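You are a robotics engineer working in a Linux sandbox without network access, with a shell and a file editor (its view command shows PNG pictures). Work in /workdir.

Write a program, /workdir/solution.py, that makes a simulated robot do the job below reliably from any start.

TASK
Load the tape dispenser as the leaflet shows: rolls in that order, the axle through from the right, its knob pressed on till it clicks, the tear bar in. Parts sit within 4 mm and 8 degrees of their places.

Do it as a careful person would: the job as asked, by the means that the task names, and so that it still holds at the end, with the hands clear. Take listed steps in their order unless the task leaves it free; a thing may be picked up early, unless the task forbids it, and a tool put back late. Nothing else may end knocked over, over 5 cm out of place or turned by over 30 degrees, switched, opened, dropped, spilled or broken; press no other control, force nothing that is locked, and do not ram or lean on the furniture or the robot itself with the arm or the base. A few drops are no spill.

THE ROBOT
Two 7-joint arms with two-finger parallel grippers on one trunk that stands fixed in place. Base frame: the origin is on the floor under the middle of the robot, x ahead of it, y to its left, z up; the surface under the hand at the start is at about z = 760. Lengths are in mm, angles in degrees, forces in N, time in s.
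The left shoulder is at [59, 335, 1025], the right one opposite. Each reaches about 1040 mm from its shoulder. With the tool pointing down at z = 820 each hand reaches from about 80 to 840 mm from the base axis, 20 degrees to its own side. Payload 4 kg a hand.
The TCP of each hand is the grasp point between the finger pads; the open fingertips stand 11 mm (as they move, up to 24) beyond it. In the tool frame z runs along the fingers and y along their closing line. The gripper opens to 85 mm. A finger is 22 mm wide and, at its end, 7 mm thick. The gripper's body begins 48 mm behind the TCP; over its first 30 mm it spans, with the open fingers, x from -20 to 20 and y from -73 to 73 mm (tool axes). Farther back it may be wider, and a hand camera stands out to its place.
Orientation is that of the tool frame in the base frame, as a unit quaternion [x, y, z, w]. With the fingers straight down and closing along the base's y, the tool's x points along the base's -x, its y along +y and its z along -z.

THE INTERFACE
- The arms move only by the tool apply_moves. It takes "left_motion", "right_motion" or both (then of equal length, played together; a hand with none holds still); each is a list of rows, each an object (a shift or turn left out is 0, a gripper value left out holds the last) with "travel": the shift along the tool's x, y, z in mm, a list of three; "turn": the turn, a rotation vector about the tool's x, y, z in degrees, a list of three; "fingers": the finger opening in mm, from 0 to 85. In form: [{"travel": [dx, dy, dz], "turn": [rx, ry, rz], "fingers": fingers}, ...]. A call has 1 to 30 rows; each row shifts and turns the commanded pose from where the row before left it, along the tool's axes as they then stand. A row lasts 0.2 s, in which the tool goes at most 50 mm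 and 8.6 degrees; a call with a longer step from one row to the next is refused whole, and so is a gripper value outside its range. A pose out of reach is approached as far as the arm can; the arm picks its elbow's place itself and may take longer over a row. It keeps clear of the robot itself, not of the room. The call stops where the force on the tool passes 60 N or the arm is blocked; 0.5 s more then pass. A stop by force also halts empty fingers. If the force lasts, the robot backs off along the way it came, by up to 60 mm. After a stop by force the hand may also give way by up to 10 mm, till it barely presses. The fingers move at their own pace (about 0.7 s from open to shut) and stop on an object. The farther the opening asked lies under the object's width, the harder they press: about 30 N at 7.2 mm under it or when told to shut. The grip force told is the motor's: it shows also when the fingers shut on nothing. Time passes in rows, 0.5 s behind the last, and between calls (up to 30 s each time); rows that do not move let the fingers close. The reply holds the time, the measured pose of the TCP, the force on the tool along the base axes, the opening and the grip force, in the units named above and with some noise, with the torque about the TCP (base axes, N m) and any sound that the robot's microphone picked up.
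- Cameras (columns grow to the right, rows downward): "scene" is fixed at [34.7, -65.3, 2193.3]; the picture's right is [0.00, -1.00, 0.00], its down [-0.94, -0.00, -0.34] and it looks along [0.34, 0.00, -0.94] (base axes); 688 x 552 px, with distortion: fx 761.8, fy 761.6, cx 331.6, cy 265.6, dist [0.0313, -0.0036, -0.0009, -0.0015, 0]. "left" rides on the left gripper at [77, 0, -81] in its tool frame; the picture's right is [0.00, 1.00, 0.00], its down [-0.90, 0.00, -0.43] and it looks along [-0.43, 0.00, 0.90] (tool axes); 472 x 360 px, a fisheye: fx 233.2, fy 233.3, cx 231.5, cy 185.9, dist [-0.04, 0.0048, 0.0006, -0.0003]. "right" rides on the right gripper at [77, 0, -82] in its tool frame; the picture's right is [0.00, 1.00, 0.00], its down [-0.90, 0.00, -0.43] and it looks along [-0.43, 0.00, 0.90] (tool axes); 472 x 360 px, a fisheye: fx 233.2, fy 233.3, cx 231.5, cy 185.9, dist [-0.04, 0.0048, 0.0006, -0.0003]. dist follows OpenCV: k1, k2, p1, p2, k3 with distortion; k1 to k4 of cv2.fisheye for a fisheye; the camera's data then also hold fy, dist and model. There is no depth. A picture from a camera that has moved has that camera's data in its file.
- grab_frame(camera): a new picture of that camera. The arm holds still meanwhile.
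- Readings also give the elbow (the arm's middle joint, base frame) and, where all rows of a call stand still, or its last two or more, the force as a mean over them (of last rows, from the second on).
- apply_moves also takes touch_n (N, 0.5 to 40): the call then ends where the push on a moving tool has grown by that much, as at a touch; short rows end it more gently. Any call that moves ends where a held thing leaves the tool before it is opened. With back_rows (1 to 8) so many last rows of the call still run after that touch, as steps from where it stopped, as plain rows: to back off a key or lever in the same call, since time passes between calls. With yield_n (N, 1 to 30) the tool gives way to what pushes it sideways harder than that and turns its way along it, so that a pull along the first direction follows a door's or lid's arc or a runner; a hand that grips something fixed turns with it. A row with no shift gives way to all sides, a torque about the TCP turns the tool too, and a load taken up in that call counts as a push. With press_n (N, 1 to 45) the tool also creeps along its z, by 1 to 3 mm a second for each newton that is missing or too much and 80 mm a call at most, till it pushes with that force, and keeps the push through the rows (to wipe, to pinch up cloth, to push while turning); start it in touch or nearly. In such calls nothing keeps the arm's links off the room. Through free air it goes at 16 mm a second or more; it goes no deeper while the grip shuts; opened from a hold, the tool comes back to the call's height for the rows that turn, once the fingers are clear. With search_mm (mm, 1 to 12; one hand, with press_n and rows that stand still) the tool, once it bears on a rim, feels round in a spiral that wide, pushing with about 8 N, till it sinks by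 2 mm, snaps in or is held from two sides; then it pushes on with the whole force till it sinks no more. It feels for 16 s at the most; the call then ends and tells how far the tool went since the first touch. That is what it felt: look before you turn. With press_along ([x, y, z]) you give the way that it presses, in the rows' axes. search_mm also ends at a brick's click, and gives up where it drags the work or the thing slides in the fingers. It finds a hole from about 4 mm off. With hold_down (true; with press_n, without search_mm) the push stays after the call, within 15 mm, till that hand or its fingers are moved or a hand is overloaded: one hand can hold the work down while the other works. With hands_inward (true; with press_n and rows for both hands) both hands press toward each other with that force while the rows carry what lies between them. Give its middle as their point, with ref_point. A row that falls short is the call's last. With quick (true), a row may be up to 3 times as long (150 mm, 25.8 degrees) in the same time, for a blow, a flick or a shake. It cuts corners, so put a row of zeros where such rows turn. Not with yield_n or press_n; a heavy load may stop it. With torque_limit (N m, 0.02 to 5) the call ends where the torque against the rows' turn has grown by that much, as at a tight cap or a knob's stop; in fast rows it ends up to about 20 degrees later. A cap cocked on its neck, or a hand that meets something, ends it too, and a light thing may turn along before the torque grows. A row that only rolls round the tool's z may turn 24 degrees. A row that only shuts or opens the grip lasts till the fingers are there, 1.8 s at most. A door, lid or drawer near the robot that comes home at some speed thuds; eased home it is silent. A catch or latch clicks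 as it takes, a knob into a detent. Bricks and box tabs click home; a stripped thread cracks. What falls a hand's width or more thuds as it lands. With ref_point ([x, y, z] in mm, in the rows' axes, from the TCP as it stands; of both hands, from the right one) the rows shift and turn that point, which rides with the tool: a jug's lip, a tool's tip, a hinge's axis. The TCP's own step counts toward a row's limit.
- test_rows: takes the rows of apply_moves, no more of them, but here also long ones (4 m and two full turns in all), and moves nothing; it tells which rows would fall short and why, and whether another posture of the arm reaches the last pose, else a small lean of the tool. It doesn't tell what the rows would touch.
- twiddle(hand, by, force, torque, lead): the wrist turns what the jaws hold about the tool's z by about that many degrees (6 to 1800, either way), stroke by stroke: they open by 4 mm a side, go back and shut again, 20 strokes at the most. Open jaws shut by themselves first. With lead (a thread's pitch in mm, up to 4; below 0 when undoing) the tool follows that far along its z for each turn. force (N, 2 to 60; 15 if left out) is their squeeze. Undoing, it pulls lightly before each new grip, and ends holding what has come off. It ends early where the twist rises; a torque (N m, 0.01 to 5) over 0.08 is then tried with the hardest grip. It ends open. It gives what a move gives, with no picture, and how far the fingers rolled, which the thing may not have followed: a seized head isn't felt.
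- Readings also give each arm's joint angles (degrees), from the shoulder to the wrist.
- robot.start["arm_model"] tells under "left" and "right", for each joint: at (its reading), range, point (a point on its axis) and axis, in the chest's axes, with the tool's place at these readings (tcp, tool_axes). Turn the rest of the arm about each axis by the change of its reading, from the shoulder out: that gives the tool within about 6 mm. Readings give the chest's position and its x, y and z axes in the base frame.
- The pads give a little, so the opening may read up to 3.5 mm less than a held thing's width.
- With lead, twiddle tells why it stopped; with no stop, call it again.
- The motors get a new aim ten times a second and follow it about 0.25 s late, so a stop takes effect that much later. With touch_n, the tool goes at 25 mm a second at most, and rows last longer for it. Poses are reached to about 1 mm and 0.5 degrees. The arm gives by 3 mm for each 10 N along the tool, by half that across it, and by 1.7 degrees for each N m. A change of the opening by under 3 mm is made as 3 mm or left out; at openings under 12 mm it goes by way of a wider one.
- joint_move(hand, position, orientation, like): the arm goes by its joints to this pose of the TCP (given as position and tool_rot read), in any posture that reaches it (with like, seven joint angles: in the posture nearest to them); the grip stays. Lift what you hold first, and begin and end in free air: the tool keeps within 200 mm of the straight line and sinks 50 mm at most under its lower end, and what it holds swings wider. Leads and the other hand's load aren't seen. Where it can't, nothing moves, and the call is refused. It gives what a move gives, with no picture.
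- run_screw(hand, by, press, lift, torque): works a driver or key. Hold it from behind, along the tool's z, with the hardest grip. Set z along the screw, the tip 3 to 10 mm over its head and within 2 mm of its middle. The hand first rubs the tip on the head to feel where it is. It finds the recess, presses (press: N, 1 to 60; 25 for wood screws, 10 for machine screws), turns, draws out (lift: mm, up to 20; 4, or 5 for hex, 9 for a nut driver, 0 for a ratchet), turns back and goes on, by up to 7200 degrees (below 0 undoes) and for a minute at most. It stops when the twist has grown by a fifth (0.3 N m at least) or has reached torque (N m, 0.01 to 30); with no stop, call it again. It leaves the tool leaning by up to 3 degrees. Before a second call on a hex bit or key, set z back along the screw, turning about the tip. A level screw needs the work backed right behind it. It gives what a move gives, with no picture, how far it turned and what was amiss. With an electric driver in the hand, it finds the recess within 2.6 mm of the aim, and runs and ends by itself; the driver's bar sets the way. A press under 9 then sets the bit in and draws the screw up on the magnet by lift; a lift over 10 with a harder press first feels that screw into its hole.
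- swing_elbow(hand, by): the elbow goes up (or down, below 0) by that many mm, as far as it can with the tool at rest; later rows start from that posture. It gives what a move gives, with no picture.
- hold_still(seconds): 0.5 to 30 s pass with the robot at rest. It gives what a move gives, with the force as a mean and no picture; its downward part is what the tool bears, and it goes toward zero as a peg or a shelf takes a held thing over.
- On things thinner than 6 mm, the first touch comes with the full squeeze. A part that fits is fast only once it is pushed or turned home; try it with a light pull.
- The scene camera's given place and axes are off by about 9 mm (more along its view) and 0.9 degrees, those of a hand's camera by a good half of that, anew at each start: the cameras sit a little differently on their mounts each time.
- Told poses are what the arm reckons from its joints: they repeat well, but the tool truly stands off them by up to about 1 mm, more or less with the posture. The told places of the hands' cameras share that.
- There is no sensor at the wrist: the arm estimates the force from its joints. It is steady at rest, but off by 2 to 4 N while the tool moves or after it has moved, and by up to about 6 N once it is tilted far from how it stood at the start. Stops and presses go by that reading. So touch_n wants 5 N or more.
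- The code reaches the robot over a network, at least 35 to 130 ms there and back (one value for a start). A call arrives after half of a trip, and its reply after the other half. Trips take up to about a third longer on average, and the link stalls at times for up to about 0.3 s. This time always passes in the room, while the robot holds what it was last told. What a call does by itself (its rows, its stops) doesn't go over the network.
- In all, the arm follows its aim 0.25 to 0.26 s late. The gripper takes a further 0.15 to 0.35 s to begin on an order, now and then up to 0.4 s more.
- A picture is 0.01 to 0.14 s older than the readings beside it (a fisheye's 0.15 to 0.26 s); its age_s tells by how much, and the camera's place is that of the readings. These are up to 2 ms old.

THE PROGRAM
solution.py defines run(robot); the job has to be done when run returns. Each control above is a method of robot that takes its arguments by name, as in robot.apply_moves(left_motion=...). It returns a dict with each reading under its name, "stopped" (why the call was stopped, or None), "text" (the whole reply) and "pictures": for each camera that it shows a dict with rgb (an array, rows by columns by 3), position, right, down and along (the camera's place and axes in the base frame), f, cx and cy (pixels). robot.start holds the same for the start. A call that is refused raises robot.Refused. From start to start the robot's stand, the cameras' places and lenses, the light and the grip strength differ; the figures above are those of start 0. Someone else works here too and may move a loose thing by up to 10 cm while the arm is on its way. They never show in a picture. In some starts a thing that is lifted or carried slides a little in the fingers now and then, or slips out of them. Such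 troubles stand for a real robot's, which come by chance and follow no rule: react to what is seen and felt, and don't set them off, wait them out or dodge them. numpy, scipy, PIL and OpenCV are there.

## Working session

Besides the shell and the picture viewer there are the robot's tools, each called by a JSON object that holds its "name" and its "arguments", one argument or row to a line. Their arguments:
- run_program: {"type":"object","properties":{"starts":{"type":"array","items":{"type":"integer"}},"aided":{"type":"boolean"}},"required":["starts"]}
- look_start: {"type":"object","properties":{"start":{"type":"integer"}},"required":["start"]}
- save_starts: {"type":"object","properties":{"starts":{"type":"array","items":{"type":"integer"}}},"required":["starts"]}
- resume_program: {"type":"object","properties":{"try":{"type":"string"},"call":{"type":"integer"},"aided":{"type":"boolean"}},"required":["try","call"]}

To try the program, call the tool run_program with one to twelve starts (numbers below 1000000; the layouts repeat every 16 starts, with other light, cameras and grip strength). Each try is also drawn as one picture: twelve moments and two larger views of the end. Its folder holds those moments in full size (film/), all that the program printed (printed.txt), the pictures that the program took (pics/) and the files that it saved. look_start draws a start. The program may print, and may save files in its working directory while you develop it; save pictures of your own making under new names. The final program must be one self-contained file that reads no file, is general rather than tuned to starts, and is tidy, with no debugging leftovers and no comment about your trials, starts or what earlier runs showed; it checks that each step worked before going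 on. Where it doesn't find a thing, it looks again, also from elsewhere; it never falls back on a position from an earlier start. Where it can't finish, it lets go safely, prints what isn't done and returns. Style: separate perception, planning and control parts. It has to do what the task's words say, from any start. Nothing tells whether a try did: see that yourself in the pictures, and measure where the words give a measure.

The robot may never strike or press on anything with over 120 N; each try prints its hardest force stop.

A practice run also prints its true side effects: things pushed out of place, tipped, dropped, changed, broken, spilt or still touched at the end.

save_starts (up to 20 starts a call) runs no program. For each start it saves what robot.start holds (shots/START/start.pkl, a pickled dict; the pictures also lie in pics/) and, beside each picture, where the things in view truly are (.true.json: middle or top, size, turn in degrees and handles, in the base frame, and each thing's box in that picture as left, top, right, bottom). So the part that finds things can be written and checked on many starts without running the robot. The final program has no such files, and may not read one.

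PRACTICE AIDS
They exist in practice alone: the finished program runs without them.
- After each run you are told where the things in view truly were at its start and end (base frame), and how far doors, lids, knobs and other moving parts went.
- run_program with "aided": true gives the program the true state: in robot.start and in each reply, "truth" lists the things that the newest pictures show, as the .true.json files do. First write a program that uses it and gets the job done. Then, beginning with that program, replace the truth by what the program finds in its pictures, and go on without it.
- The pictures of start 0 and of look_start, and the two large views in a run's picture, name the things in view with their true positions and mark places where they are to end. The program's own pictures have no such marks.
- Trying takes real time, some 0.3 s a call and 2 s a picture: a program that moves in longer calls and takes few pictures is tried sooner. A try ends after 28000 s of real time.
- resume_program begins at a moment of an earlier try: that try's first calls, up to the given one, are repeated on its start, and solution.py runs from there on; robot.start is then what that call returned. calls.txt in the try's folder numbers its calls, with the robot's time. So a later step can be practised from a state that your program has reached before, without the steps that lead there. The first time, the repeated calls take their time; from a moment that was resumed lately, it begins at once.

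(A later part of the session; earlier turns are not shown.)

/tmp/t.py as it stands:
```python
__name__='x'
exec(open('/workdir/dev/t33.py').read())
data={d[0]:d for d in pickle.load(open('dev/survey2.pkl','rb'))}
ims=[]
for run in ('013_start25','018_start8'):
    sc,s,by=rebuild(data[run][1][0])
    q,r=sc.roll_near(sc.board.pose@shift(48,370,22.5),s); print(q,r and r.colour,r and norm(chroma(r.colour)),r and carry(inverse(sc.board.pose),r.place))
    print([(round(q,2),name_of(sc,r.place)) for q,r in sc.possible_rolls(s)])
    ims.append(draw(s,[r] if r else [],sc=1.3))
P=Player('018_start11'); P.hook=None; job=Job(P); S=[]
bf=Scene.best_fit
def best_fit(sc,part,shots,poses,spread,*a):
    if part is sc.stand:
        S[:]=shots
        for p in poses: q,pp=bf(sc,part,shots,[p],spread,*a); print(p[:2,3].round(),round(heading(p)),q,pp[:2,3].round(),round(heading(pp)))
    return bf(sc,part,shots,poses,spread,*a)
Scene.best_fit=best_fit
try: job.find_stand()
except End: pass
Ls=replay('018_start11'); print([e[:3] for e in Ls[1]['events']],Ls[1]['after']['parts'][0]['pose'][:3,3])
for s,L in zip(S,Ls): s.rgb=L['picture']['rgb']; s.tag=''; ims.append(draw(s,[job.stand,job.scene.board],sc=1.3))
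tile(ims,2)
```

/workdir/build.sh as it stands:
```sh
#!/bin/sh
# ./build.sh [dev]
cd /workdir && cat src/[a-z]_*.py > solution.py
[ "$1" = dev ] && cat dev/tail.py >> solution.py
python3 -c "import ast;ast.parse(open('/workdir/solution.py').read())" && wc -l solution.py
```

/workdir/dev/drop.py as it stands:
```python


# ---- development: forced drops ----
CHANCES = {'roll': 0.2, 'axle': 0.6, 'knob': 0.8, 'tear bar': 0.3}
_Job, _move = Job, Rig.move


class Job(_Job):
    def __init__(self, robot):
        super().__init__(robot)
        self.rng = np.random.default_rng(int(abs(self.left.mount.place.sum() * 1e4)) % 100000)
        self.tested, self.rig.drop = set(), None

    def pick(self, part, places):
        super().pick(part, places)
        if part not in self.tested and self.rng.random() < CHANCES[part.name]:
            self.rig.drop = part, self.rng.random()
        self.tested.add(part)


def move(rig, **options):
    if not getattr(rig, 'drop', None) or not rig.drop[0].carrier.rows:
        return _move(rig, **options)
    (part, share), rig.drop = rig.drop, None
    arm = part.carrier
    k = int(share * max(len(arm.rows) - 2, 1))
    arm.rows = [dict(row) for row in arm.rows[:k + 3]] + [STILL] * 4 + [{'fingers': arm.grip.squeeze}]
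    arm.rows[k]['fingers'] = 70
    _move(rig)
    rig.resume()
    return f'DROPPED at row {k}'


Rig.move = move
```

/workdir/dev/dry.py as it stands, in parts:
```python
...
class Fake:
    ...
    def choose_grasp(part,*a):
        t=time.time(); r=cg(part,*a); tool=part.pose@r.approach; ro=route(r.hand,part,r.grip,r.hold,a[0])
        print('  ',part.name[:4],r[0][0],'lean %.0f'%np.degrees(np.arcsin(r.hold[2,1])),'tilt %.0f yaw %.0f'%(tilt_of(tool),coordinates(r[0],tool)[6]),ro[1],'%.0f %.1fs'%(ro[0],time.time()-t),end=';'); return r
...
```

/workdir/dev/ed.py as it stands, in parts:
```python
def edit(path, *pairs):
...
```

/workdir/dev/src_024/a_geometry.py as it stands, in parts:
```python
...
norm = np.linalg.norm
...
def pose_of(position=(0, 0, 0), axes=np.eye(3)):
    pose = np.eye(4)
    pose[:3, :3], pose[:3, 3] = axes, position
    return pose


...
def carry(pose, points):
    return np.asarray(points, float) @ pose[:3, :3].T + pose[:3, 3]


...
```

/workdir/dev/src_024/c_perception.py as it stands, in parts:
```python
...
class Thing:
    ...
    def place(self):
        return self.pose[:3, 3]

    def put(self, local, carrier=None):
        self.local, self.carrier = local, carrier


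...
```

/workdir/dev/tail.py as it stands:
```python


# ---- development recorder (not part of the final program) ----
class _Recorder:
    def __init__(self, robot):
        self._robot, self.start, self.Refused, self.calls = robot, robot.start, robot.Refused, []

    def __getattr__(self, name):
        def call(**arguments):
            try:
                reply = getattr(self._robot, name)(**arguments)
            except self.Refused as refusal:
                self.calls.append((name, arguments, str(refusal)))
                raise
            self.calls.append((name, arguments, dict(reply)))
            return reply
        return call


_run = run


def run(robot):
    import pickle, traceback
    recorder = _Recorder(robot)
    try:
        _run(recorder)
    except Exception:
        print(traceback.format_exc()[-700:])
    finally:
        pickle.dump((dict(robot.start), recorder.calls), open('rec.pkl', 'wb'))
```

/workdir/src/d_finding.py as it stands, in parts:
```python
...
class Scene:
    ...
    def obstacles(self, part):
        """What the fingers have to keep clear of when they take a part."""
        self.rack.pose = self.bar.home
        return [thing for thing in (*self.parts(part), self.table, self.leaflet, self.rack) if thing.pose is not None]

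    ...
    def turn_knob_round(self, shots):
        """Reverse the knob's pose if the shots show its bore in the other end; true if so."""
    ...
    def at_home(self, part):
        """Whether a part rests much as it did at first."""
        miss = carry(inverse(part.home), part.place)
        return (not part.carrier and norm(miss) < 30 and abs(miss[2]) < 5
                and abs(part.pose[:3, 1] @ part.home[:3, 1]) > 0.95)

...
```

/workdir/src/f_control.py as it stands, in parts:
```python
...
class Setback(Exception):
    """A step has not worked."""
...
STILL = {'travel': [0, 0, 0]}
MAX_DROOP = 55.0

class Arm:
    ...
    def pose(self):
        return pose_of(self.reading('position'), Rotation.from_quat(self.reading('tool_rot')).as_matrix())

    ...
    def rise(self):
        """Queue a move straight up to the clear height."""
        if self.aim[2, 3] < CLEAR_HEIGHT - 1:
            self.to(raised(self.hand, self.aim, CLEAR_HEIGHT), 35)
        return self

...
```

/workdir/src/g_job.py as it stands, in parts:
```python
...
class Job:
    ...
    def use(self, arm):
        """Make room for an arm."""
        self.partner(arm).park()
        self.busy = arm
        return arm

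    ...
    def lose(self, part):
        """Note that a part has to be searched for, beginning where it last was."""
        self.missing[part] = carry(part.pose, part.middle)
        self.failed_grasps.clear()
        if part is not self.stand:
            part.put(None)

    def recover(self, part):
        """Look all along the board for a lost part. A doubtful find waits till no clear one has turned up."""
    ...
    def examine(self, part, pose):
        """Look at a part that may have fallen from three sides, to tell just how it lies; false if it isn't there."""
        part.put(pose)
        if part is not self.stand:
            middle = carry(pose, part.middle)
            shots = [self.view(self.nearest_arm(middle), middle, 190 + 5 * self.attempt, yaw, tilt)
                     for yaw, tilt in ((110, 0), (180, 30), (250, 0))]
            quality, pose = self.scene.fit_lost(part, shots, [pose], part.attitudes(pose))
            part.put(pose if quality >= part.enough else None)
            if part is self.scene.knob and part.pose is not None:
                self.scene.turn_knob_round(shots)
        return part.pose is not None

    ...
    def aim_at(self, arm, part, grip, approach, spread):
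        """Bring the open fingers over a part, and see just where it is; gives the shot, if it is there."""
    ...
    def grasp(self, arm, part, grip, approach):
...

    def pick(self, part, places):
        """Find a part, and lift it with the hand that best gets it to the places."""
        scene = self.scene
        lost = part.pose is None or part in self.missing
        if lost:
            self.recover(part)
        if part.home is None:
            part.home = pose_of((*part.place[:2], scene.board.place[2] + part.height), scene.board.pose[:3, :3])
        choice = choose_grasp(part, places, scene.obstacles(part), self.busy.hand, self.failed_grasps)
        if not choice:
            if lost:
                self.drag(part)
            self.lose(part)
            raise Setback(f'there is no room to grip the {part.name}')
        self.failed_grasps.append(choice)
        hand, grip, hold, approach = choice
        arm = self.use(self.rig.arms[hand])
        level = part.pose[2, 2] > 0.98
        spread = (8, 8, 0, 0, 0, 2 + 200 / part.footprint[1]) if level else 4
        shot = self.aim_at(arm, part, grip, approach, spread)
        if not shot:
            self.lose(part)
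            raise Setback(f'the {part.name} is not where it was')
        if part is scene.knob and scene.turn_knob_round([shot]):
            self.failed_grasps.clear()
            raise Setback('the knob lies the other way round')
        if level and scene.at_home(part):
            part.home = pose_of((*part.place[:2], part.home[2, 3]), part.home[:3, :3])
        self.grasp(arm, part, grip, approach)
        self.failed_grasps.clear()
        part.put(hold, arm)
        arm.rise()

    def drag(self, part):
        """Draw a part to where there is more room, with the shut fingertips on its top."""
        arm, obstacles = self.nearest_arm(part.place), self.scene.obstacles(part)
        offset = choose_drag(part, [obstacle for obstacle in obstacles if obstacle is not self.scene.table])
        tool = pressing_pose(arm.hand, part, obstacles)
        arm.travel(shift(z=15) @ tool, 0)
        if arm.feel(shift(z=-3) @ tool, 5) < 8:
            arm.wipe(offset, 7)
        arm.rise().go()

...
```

View /workdir/view/a.png

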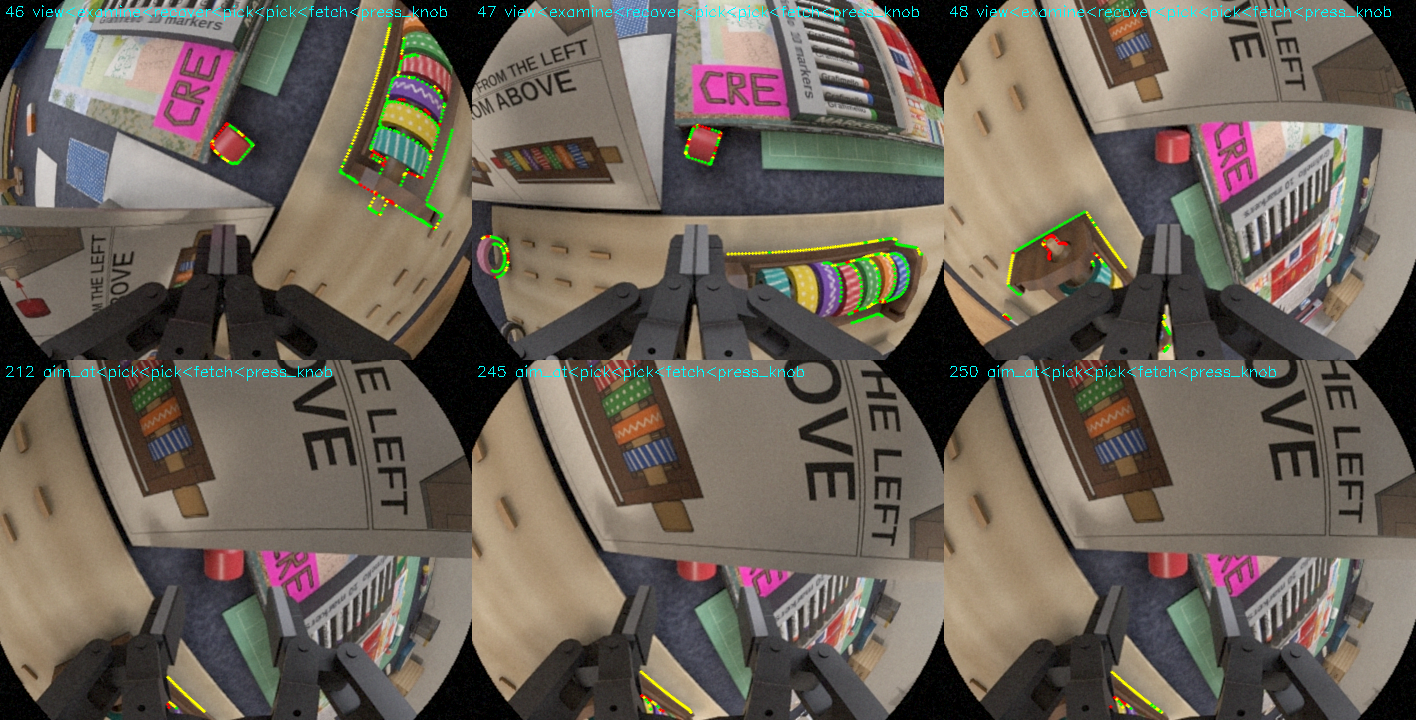

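```bash
cd /workdir; cat > /tmp/e2.py <<'E'
exec(open('/workdir/dev/ed.py').read())
edit('g_job.py',
(("    def pick(self, part, places):","    def drag(self, part):"),'''    def pick(self, part, places):
        """Find a part, and lift it with the hand that best gets it to the places.

        If it was missed from close by, but is found at the same spot again, it is only hidden from there.
        """
        scene, missed_at = self.scene, self.missing.get(part, np.inf)
        lost = part.pose is None or part in self.missing
        if lost:
            self.recover(part)
        hidden = norm(carry(part.pose, part.middle) - missed_at) < 10
        if part.home is None:
            part.home = pose_of((*part.place[:2], scene.board.place[2] + part.height), scene.board.pose[:3, :3])
        choice = choose_grasp(part, places, scene.obstacles(part), self.busy.hand, self.failed_grasps)
        if not choice:
            if lost:
                self.drag(part)
            self.lose(part)
            raise Setback(f'there is no room to grip the {part.name}')
        self.failed_grasps.append(choice)
        hand, grip, hold, approach = choice
        arm = self.use(self.rig.arms[hand])
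        level = part.pose[2, 2] > 0.98
        spread = (8, 8, 0, 0, 0, 2 + 200 / part.footprint[1]) if level else 4
        shot = self.aim_at(arm, part, grip, approach, spread)
        if not (shot or hidden):
            self.lose(part)
            raise Setback(f'the {part.name} is not where it was')
        if shot and part is scene.knob and scene.turn_knob_round([shot]):
            self.failed_grasps.clear()
            raise Setback('the knob lies the other way round')
        if level and scene.at_home(part):
            part.home = pose_of((*part.place[:2], part.home[2, 3]), part.home[:3, :3])
        self.grasp(arm, part, grip, approach)
        self.failed_grasps.clear()
        part.put(hold, arm)
        arm.rise()

'''),
('''        self.missing[part] = carry(part.pose, part.middle)
        self.failed_grasps.clear()
''','''        self.missing[part] = carry(part.pose, part.middle)
'''),
('''        hidden = norm(carry(part.pose, part.middle) - missed_at) < 10
''','''        hidden = norm(carry(part.pose, part.middle) - missed_at) < 10
        if lost and not hidden:
            self.failed_grasps.clear()
'''),
('''            part.put(pose if quality >= part.enough else None)
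            if part is self.scene.knob''','''            part.put(pose if quality >= 0.8 * part.enough else None)
            if part is self.scene.knob'''),
)
edit('f_control.py',("MAX_DROOP = 55.0","MAX_DROOP = 50.0"))
E
python3 /tmp/e2.py; cat dev/dry.py
```

```text
exec(open('/workdir/dev/t.py').read())
import sys
class Fake:
    class Refused(Exception): pass
    def __init__(s,k):
        s.start=pickle.load(open(f'/workdir/shots/{k}/start.pkl','rb')); s.P={h:tool_of(s.start,h) for h in SIDES}; s.w={h:85 for h in SIDES}; s.t=0; s.worst={h:[0,999,-999] for h in SIDES}; s.n=0; s.near=1e9
    def reply(s,**k):
        d=dict(stopped=None,**k); s.n+=1
        for h in SIDES:
            d[h+'_position']=s.P[h][:3,3].tolist(); d[h+'_tool_rot']=Rotation.from_matrix(s.P[h][:3,:3]).as_quat().tolist(); d[h+'_width']=s.w[h]; d[h+'_wrist_force']=[0,0,0]
        return d
    def apply_moves(s,left_motion=None,right_motion=None,**k):
        for h,rows in (('left',left_motion),('right',right_motion)):
            for r in rows or []:
                tr,tu=np.array(r.get('travel',[0,0,0])),np.array(r.get('turn',[0,0,0]))
                assert norm(tr)<=50 and (norm(tu)<=8.6 or norm(tr)==0 and norm(tu[:2])==0 and norm(tu)<=24),r
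                s.P[h]=s.P[h]@twist(np.r_[tr,tu])
                if 'fingers' in r: s.w[h]={38:45,0:(4 if s.job.scene.knob.carrier is s.job.stand else 28)}.get(r['fingers'],r['fingers'])
                w=s.worst[h]; rel=coordinates(h,s.P[h])[6]-bearing(h,s.P[h]); w[:]=max(w[0],norm(carry(s.P[h],-309.5*Z)-shoulder(h))),min(w[1],rel),max(w[2],rel)
                s.near=min(s.near,min(norm(carry(s.P['left'],-a*Z)-carry(s.P['right'],-a*Z)) for a in (0,100,200,300)))
        s.t+=0.6+0.2*len(left_motion or right_motion)
        return s.reply(heard='snap' if k.get('press_n',0)>22 else None)
    def joint_move(s,hand,position,orientation,like): s.P[hand]=pose_of(position,Rotation.from_quat(orientation).as_matrix()); s.t+=3; return s.reply()
    def grab_frame(s,camera): s.t+=0.5; return dict(pictures=s.start['pictures'])
def fit(*a,**k): pass
def support(*a,**k): return 1
Bar.fit=lambda *a:None; Bar.support=lambda *a:1; Scene.has_room=lambda *a:True
for k,b in ((0,(575,-130)),(1,(525,-80)),(2,(675,-230)),(4,(675,-80))):
    f=Fake(k); j=f.job=Job(f); sc=j.scene; B=upright((*b,771.5))
    def seek(part,shots,yaws,st=0):
        return 1,B@{sc.stand:shift(32,20,0),sc.knob:shift(-61,120,14),sc.bar:shift(-75,-20,12),sc.axle:shift(-62,-362,24.8)}[part]
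    def rolls(shot):
        for x,y in [(48,274),(-62,178),(-62,226),(-62,322),(48,226),(-62,274),(48,322)]:
            r=new_roll(np.array([.1,-.5,-.3])); r.pose=B@shift(x,y,22.5); yield 1,r
    sc.seek=seek; sc.possible_rolls=rolls; sc.find_board=lambda s:(sc.board.put(B),True)[1]; sc.read_leaflet=lambda s:sc.rolls; sc.leaflet.pose=B@shift(113,253,-11.5)@turn(-60*Y); sc.looks_like=lambda *a:True
    sc.knob_is_reversed=lambda s:False
    cg=globals().setdefault('cg0',choose_grasp)
    def choose_grasp(part,*a):
        t=time.time(); r=cg(part,*a); tool=part.pose@r.approach; ro=route(r.hand,part,r.grip,r.hold,a[0])
        print('  ',part.name[:4],r[0][0],'lean %.0f'%np.degrees(np.arcsin(r.hold[2,1])),'tilt %.0f yaw %.0f'%(tilt_of(tool),coordinates(r[0],tool)[6]),ro[1],'%.0f %.1fs'%(ro[0],time.time()-t),end=';'); return r
    j.run(); print(k,round(f.t),f.n,{h:np.round(w).tolist() for h,w in f.worst.items()},round(f.near))
```

```bash
cd /workdir; sed -i "s/d\[h+'_wrist_force'\]=\[0,0,0\]/d[h+'_wrist_force']=[0,0,0]; d[h+'_elbow']=shoulder(h)+400*Z/; s/sc.knob_is_reversed=/sc.turn_knob_round=/" dev/dry.py; ./build.sh && timeout 500 python3 dev/dry.py | cut -c1-700; cat dev/drop.py dev/tail.py >> solution.py
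```

```text
2014 solution.py
   roll l lean 0 tilt 0 yaw 90 carry 2 0.2s;   roll l lean 0 tilt 0 yaw 90 carry 4 0.2s;   roll l lean 0 tilt 0 yaw 90 carry 6 0.3s;   roll l lean 0 tilt 0 yaw 90 carry 10 0.3s;   roll l lean 0 tilt 0 yaw 90 carry 12 0.3s;   roll r lean 0 tilt 0 yaw 90 carry 0 0.3s;   roll r lean 5 tilt 21 yaw 91 carry 3 0.3s;   axle r lean -0 tilt 0 yaw 270 carry 0 0.0s;   knob l lean -0 tilt 0 yaw 270 carry 0 0.1s;   tear l lean -5 tilt 5 yaw 270 carry 3 0.1s;The dispenser is loaded.
0 262 119 {'left': [694.0, 60.0, 318.0], 'right': [691.0, 42.0, 300.0]} 209
   roll l lean 0 tilt 0 yaw 90 carry 0 0.3s;   roll l lean 0 tilt 0 yaw 90 carry 0 0.3s;   roll l lean 0 tilt 0 yaw 90 carry 0 0.3s;   roll l lean 0 tilt 0 yaw 90 carry 0 0.3s;   roll l lean 0 tilt 0 yaw 90 carry 0 0.2s;   roll l lean 0 tilt 0 yaw 90 carry 0 0.3s;   roll l lean 0 tilt 0 yaw 90 carry 3 0.3s;   axle r lean -0 tilt 0 yaw 270 carry 0 0.0s;   knob l lean -0 tilt 0 yaw 270 carry 0 0.1s;   tear l lean -0 tilt 0 yaw 270 carry 0 0.1s;The dispenser is loaded.
1 257 119 {'left': [698.0, 99.0, 318.0], 'right': [611.0, 57.0, 300.0]} 209
   roll r lean 10 tilt 16 yaw 91 carry 5 0.2s;   roll r lean 0 tilt 0 yaw 90 carry 2 0.2s;   roll r lean 0 tilt 0 yaw 90 carry 0 0.3s;   roll r lean 0 tilt 4 yaw 90 carry 0 0.3s;   roll r lean 0 tilt 12 yaw 90 carry 0 0.2s;   roll r lean 0 tilt 0 yaw 90 carry 0 0.2s;   roll r lean 5 tilt 21 yaw 91 carry 3 0.3s;   axle r lean -0 tilt 0 yaw 270 carry 4 0.0s;   knob l lean -0 tilt 8 yaw 270 carry 26 0.1s;   tear r lean -0 tilt 0 yaw 270 carry 0 0.1s;The dispenser is loaded.
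2 261 119 {'left': [699.0, 127.0, 312.0], 'right': [703.0, 51.0, 300.0]} 209
   roll l lean 0 tilt 0 yaw 90 carry 14 0.2s;   roll l lean 0 tilt 0 yaw 90 carry 16 0.2s;   roll l lean 0 tilt 0 yaw 90 carry 18 0.2s;   roll l lean 0 tilt 0 yaw 90 carry 20 0.2s;   roll l lean 0 tilt 4 yaw 90 carry 22 0.2s;   roll l lean 0 tilt 0 yaw 90 carry 28 0.3s;   roll l lean -5 tilt 5 yaw 90 carry 26 0.2s;   axle r lean -0 tilt 0 yaw 270 carry 2 0.0s;   knob l lean -0 tilt 0 yaw 270 carry 10 0.1s;   tear r lean -0 tilt 0 yaw 270 carry 1 0.0s;The dispenser is loaded.
4 260 119 {'left': [701.0, 96.0, 303.0], 'right': [696.0, 63.0, 300.0]} 209
```

{"name": "run_program", "arguments": {
  "starts": [18,4]
}}

```text
start 18: the program ran to its end; ended at 559 s after 282 calls; force stops 0; side effects: none; picture: runs/026_start18/film.png
truly, at the start (base frame, mm): teal tape roll middle [723.0, 44.0, 794.0], turned 0.0 degrees; yellow tape roll middle [613.0, -52.0, 794.0], turned 0.0 degrees; purple tape roll middle [613.0, -4.0, 794.0], turned 0.0 degrees; red tape roll middle [613.0, 92.0, 794.0], turned 0.0 degrees; green tape roll middle [723.0, -4.0, 794.0], turned 0.0 degrees; orange tape roll middle [613.0, 44.0, 794.0], turned 0.0 degrees; blue tape roll middle [723.0, 92.0, 794.0], turned 0.0 degrees; wooden axle middle [613.0, -491.0, 796.0], turned 0.0 degrees; tear bar middle [600.0, -250.0, 783.0], turned -90.0 degrees; red axle knob middle [614.0, -110.0, 785.0], turned 180.0 degrees; black tape roll middle [614.0, 140.0, 794.0], turned 0.0 degrees; pink tape roll middle [724.0, 140.0, 794.0], turned 0.0 degrees; tape project board middle [675.0, -230.0, 776.0], turned -90.0 degrees; tape stand middle [707.0, -210.0, 799.0], turned -90.0 degrees
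truly, at the end (base frame, mm): teal tape roll middle [722.0, -145.0, 807.0], turned 180.0 degrees; yellow tape roll middle [720.0, -167.0, 808.0], turned 0.0 degrees; purple tape roll middle [719.0, -188.0, 808.0], turned 0.0 degrees; red tape roll middle [720.0, -209.0, 808.0], turned 179.0 degrees; green tape roll middle [721.0, -231.0, 808.0], turned 180.0 degrees; orange tape roll middle [718.0, -251.0, 808.0], turned 0.0 degrees; blue tape roll middle [721.0, -272.0, 808.0], turned 179.0 degrees; wooden axle middle [720.0, -215.0, 807.0], turned -1.0 degrees; tear bar middle [674.0, -209.0, 811.0], turned -90.0 degrees; red axle knob middle [721.0, -101.0, 807.0], turned 179.0 degrees
roll 1: DROPPED at row 2
roll 1: the roll is not where it was
roll 1: the roll does not go into its slot
roll 2: DROPPED at row 7
roll 4: DROPPED at row 7
roll 7: DROPPED at row 5
The dispenser is loaded.

start 4: the program ran to its end; ended at 448 s after 239 calls; force stops 0; side effects: none; picture: runs/026_start4/film.png
truly, at the start (base frame, mm): teal tape roll middle [724.0, 194.0, 794.0], turned 0.0 degrees; yellow tape roll middle [613.0, 98.0, 794.0], turned 0.0 degrees; purple tape roll middle [614.0, 146.0, 794.0], turned 0.0 degrees; red tape roll middle [614.0, 242.0, 794.0], turned 0.0 degrees; green tape roll middle [724.0, 146.0, 794.0], turned 0.0 degrees; orange tape roll middle [614.0, 194.0, 794.0], turned 0.0 degrees; blue tape roll middle [724.0, 242.0, 794.0], turned 0.0 degrees; wooden axle middle [613.0, -341.0, 796.0], turned 0.0 degrees; tear bar middle [600.0, -100.0, 783.0], turned -90.0 degrees; red axle knob middle [614.0, 40.0, 785.0], turned 180.0 degrees; tape project board middle [675.0, -80.0, 776.0], turned -90.0 degrees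; tape stand middle [707.0, -60.0, 799.0], turned -90.0 degrees; black tape roll middle [614.0, 290.0, 794.0], turned 0.0 degrees; pink tape roll middle [724.0, 290.0, 794.0], turned 0.0 degrees; green marker middle [875.0, -90.0, 789.0], turned -179.0 degrees; blue marker middle [893.0, -89.0, 790.0], turned 0.0 degrees
truly, at the end (base frame, mm): teal tape roll middle [719.0, 2.0, 808.0], turned 0.0 degrees; yellow tape roll middle [719.0, -18.0, 808.0], turned -1.0 degrees; purple tape roll middle [722.0, -39.0, 807.0], turned -1.0 degrees; red tape roll middle [719.0, -59.0, 808.0], turned 0.0 degrees; green tape roll middle [721.0, -81.0, 808.0], turned -1.0 degrees; orange tape roll middle [718.0, -103.0, 808.0], turned 0.0 degrees; blue tape roll middle [719.0, -123.0, 808.0], turned 0.0 degrees; wooden axle middle [720.0, -67.0, 807.0], turned 179.0 degrees; tear bar middle [674.0, -60.0, 811.0], turned -91.0 degrees; red axle knob middle [721.0, 47.0, 807.0], turned 179.0 degrees; black tape roll middle [614.0, 290.0, 794.0], turned 0.0 degrees; pink tape roll middle [724.0, 290.0, 794.0], turned 0.0 degrees
the axle: DROPPED at row 2
the knob: DROPPED at row 5
the knob: stopped in row 3 (left hand): the held thing left the tool; the commanded pose is now the measured one
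the knob: the fingers have missed the knob
the knob: the fingers have missed the knob
the knob: the knob lies the other way round
The dispenser is loaded.
```

```bash
cd /workdir; rm -rf dev/src_026; cp -r src dev/src_026; ./build.sh; awk 'length>120{print FILENAME": "FNR": "length}' src/*.py; python3 - <<'E'
import ast,re,collections
s=open('/workdir/solution.py').read(); t=ast.parse(s)
names=set()
for n in ast.walk(t):
    if isinstance(n,(ast.FunctionDef,ast.ClassDef)): names.add(n.name)
    elif isinstance(n,ast.Name) and isinstance(n.ctx,ast.Store): names.add(n.id)
    elif isinstance(n,ast.Attribute) and isinstance(n.ctx,ast.Store): names.add(n.attr)
    elif isinstance(n,ast.arg): names.add(n.arg)
    elif isinstance(n,ast.alias): names.add(n.asname or n.name)
print([n for n in names if len(re.findall(r'\b'+n+r'\b',s))<2])
for f in ast.walk(t):
    if isinstance(f,ast.FunctionDef):
        st={n.id for n in ast.walk(f) if isinstance(n,ast.Name) and isinstance(n.ctx,ast.Store)}|{a.arg for a in f.args.args}
        ld={n.id for n in ast.walk(f) if isinstance(n,ast.Name) and isinstance(n.ctx,ast.Load)}
        u=st-ld-{'_','self'}
        if u: print(f.name,u)
E
./build.sh dev
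```

```text
2014 solution.py
[]
2045 solution.py
```

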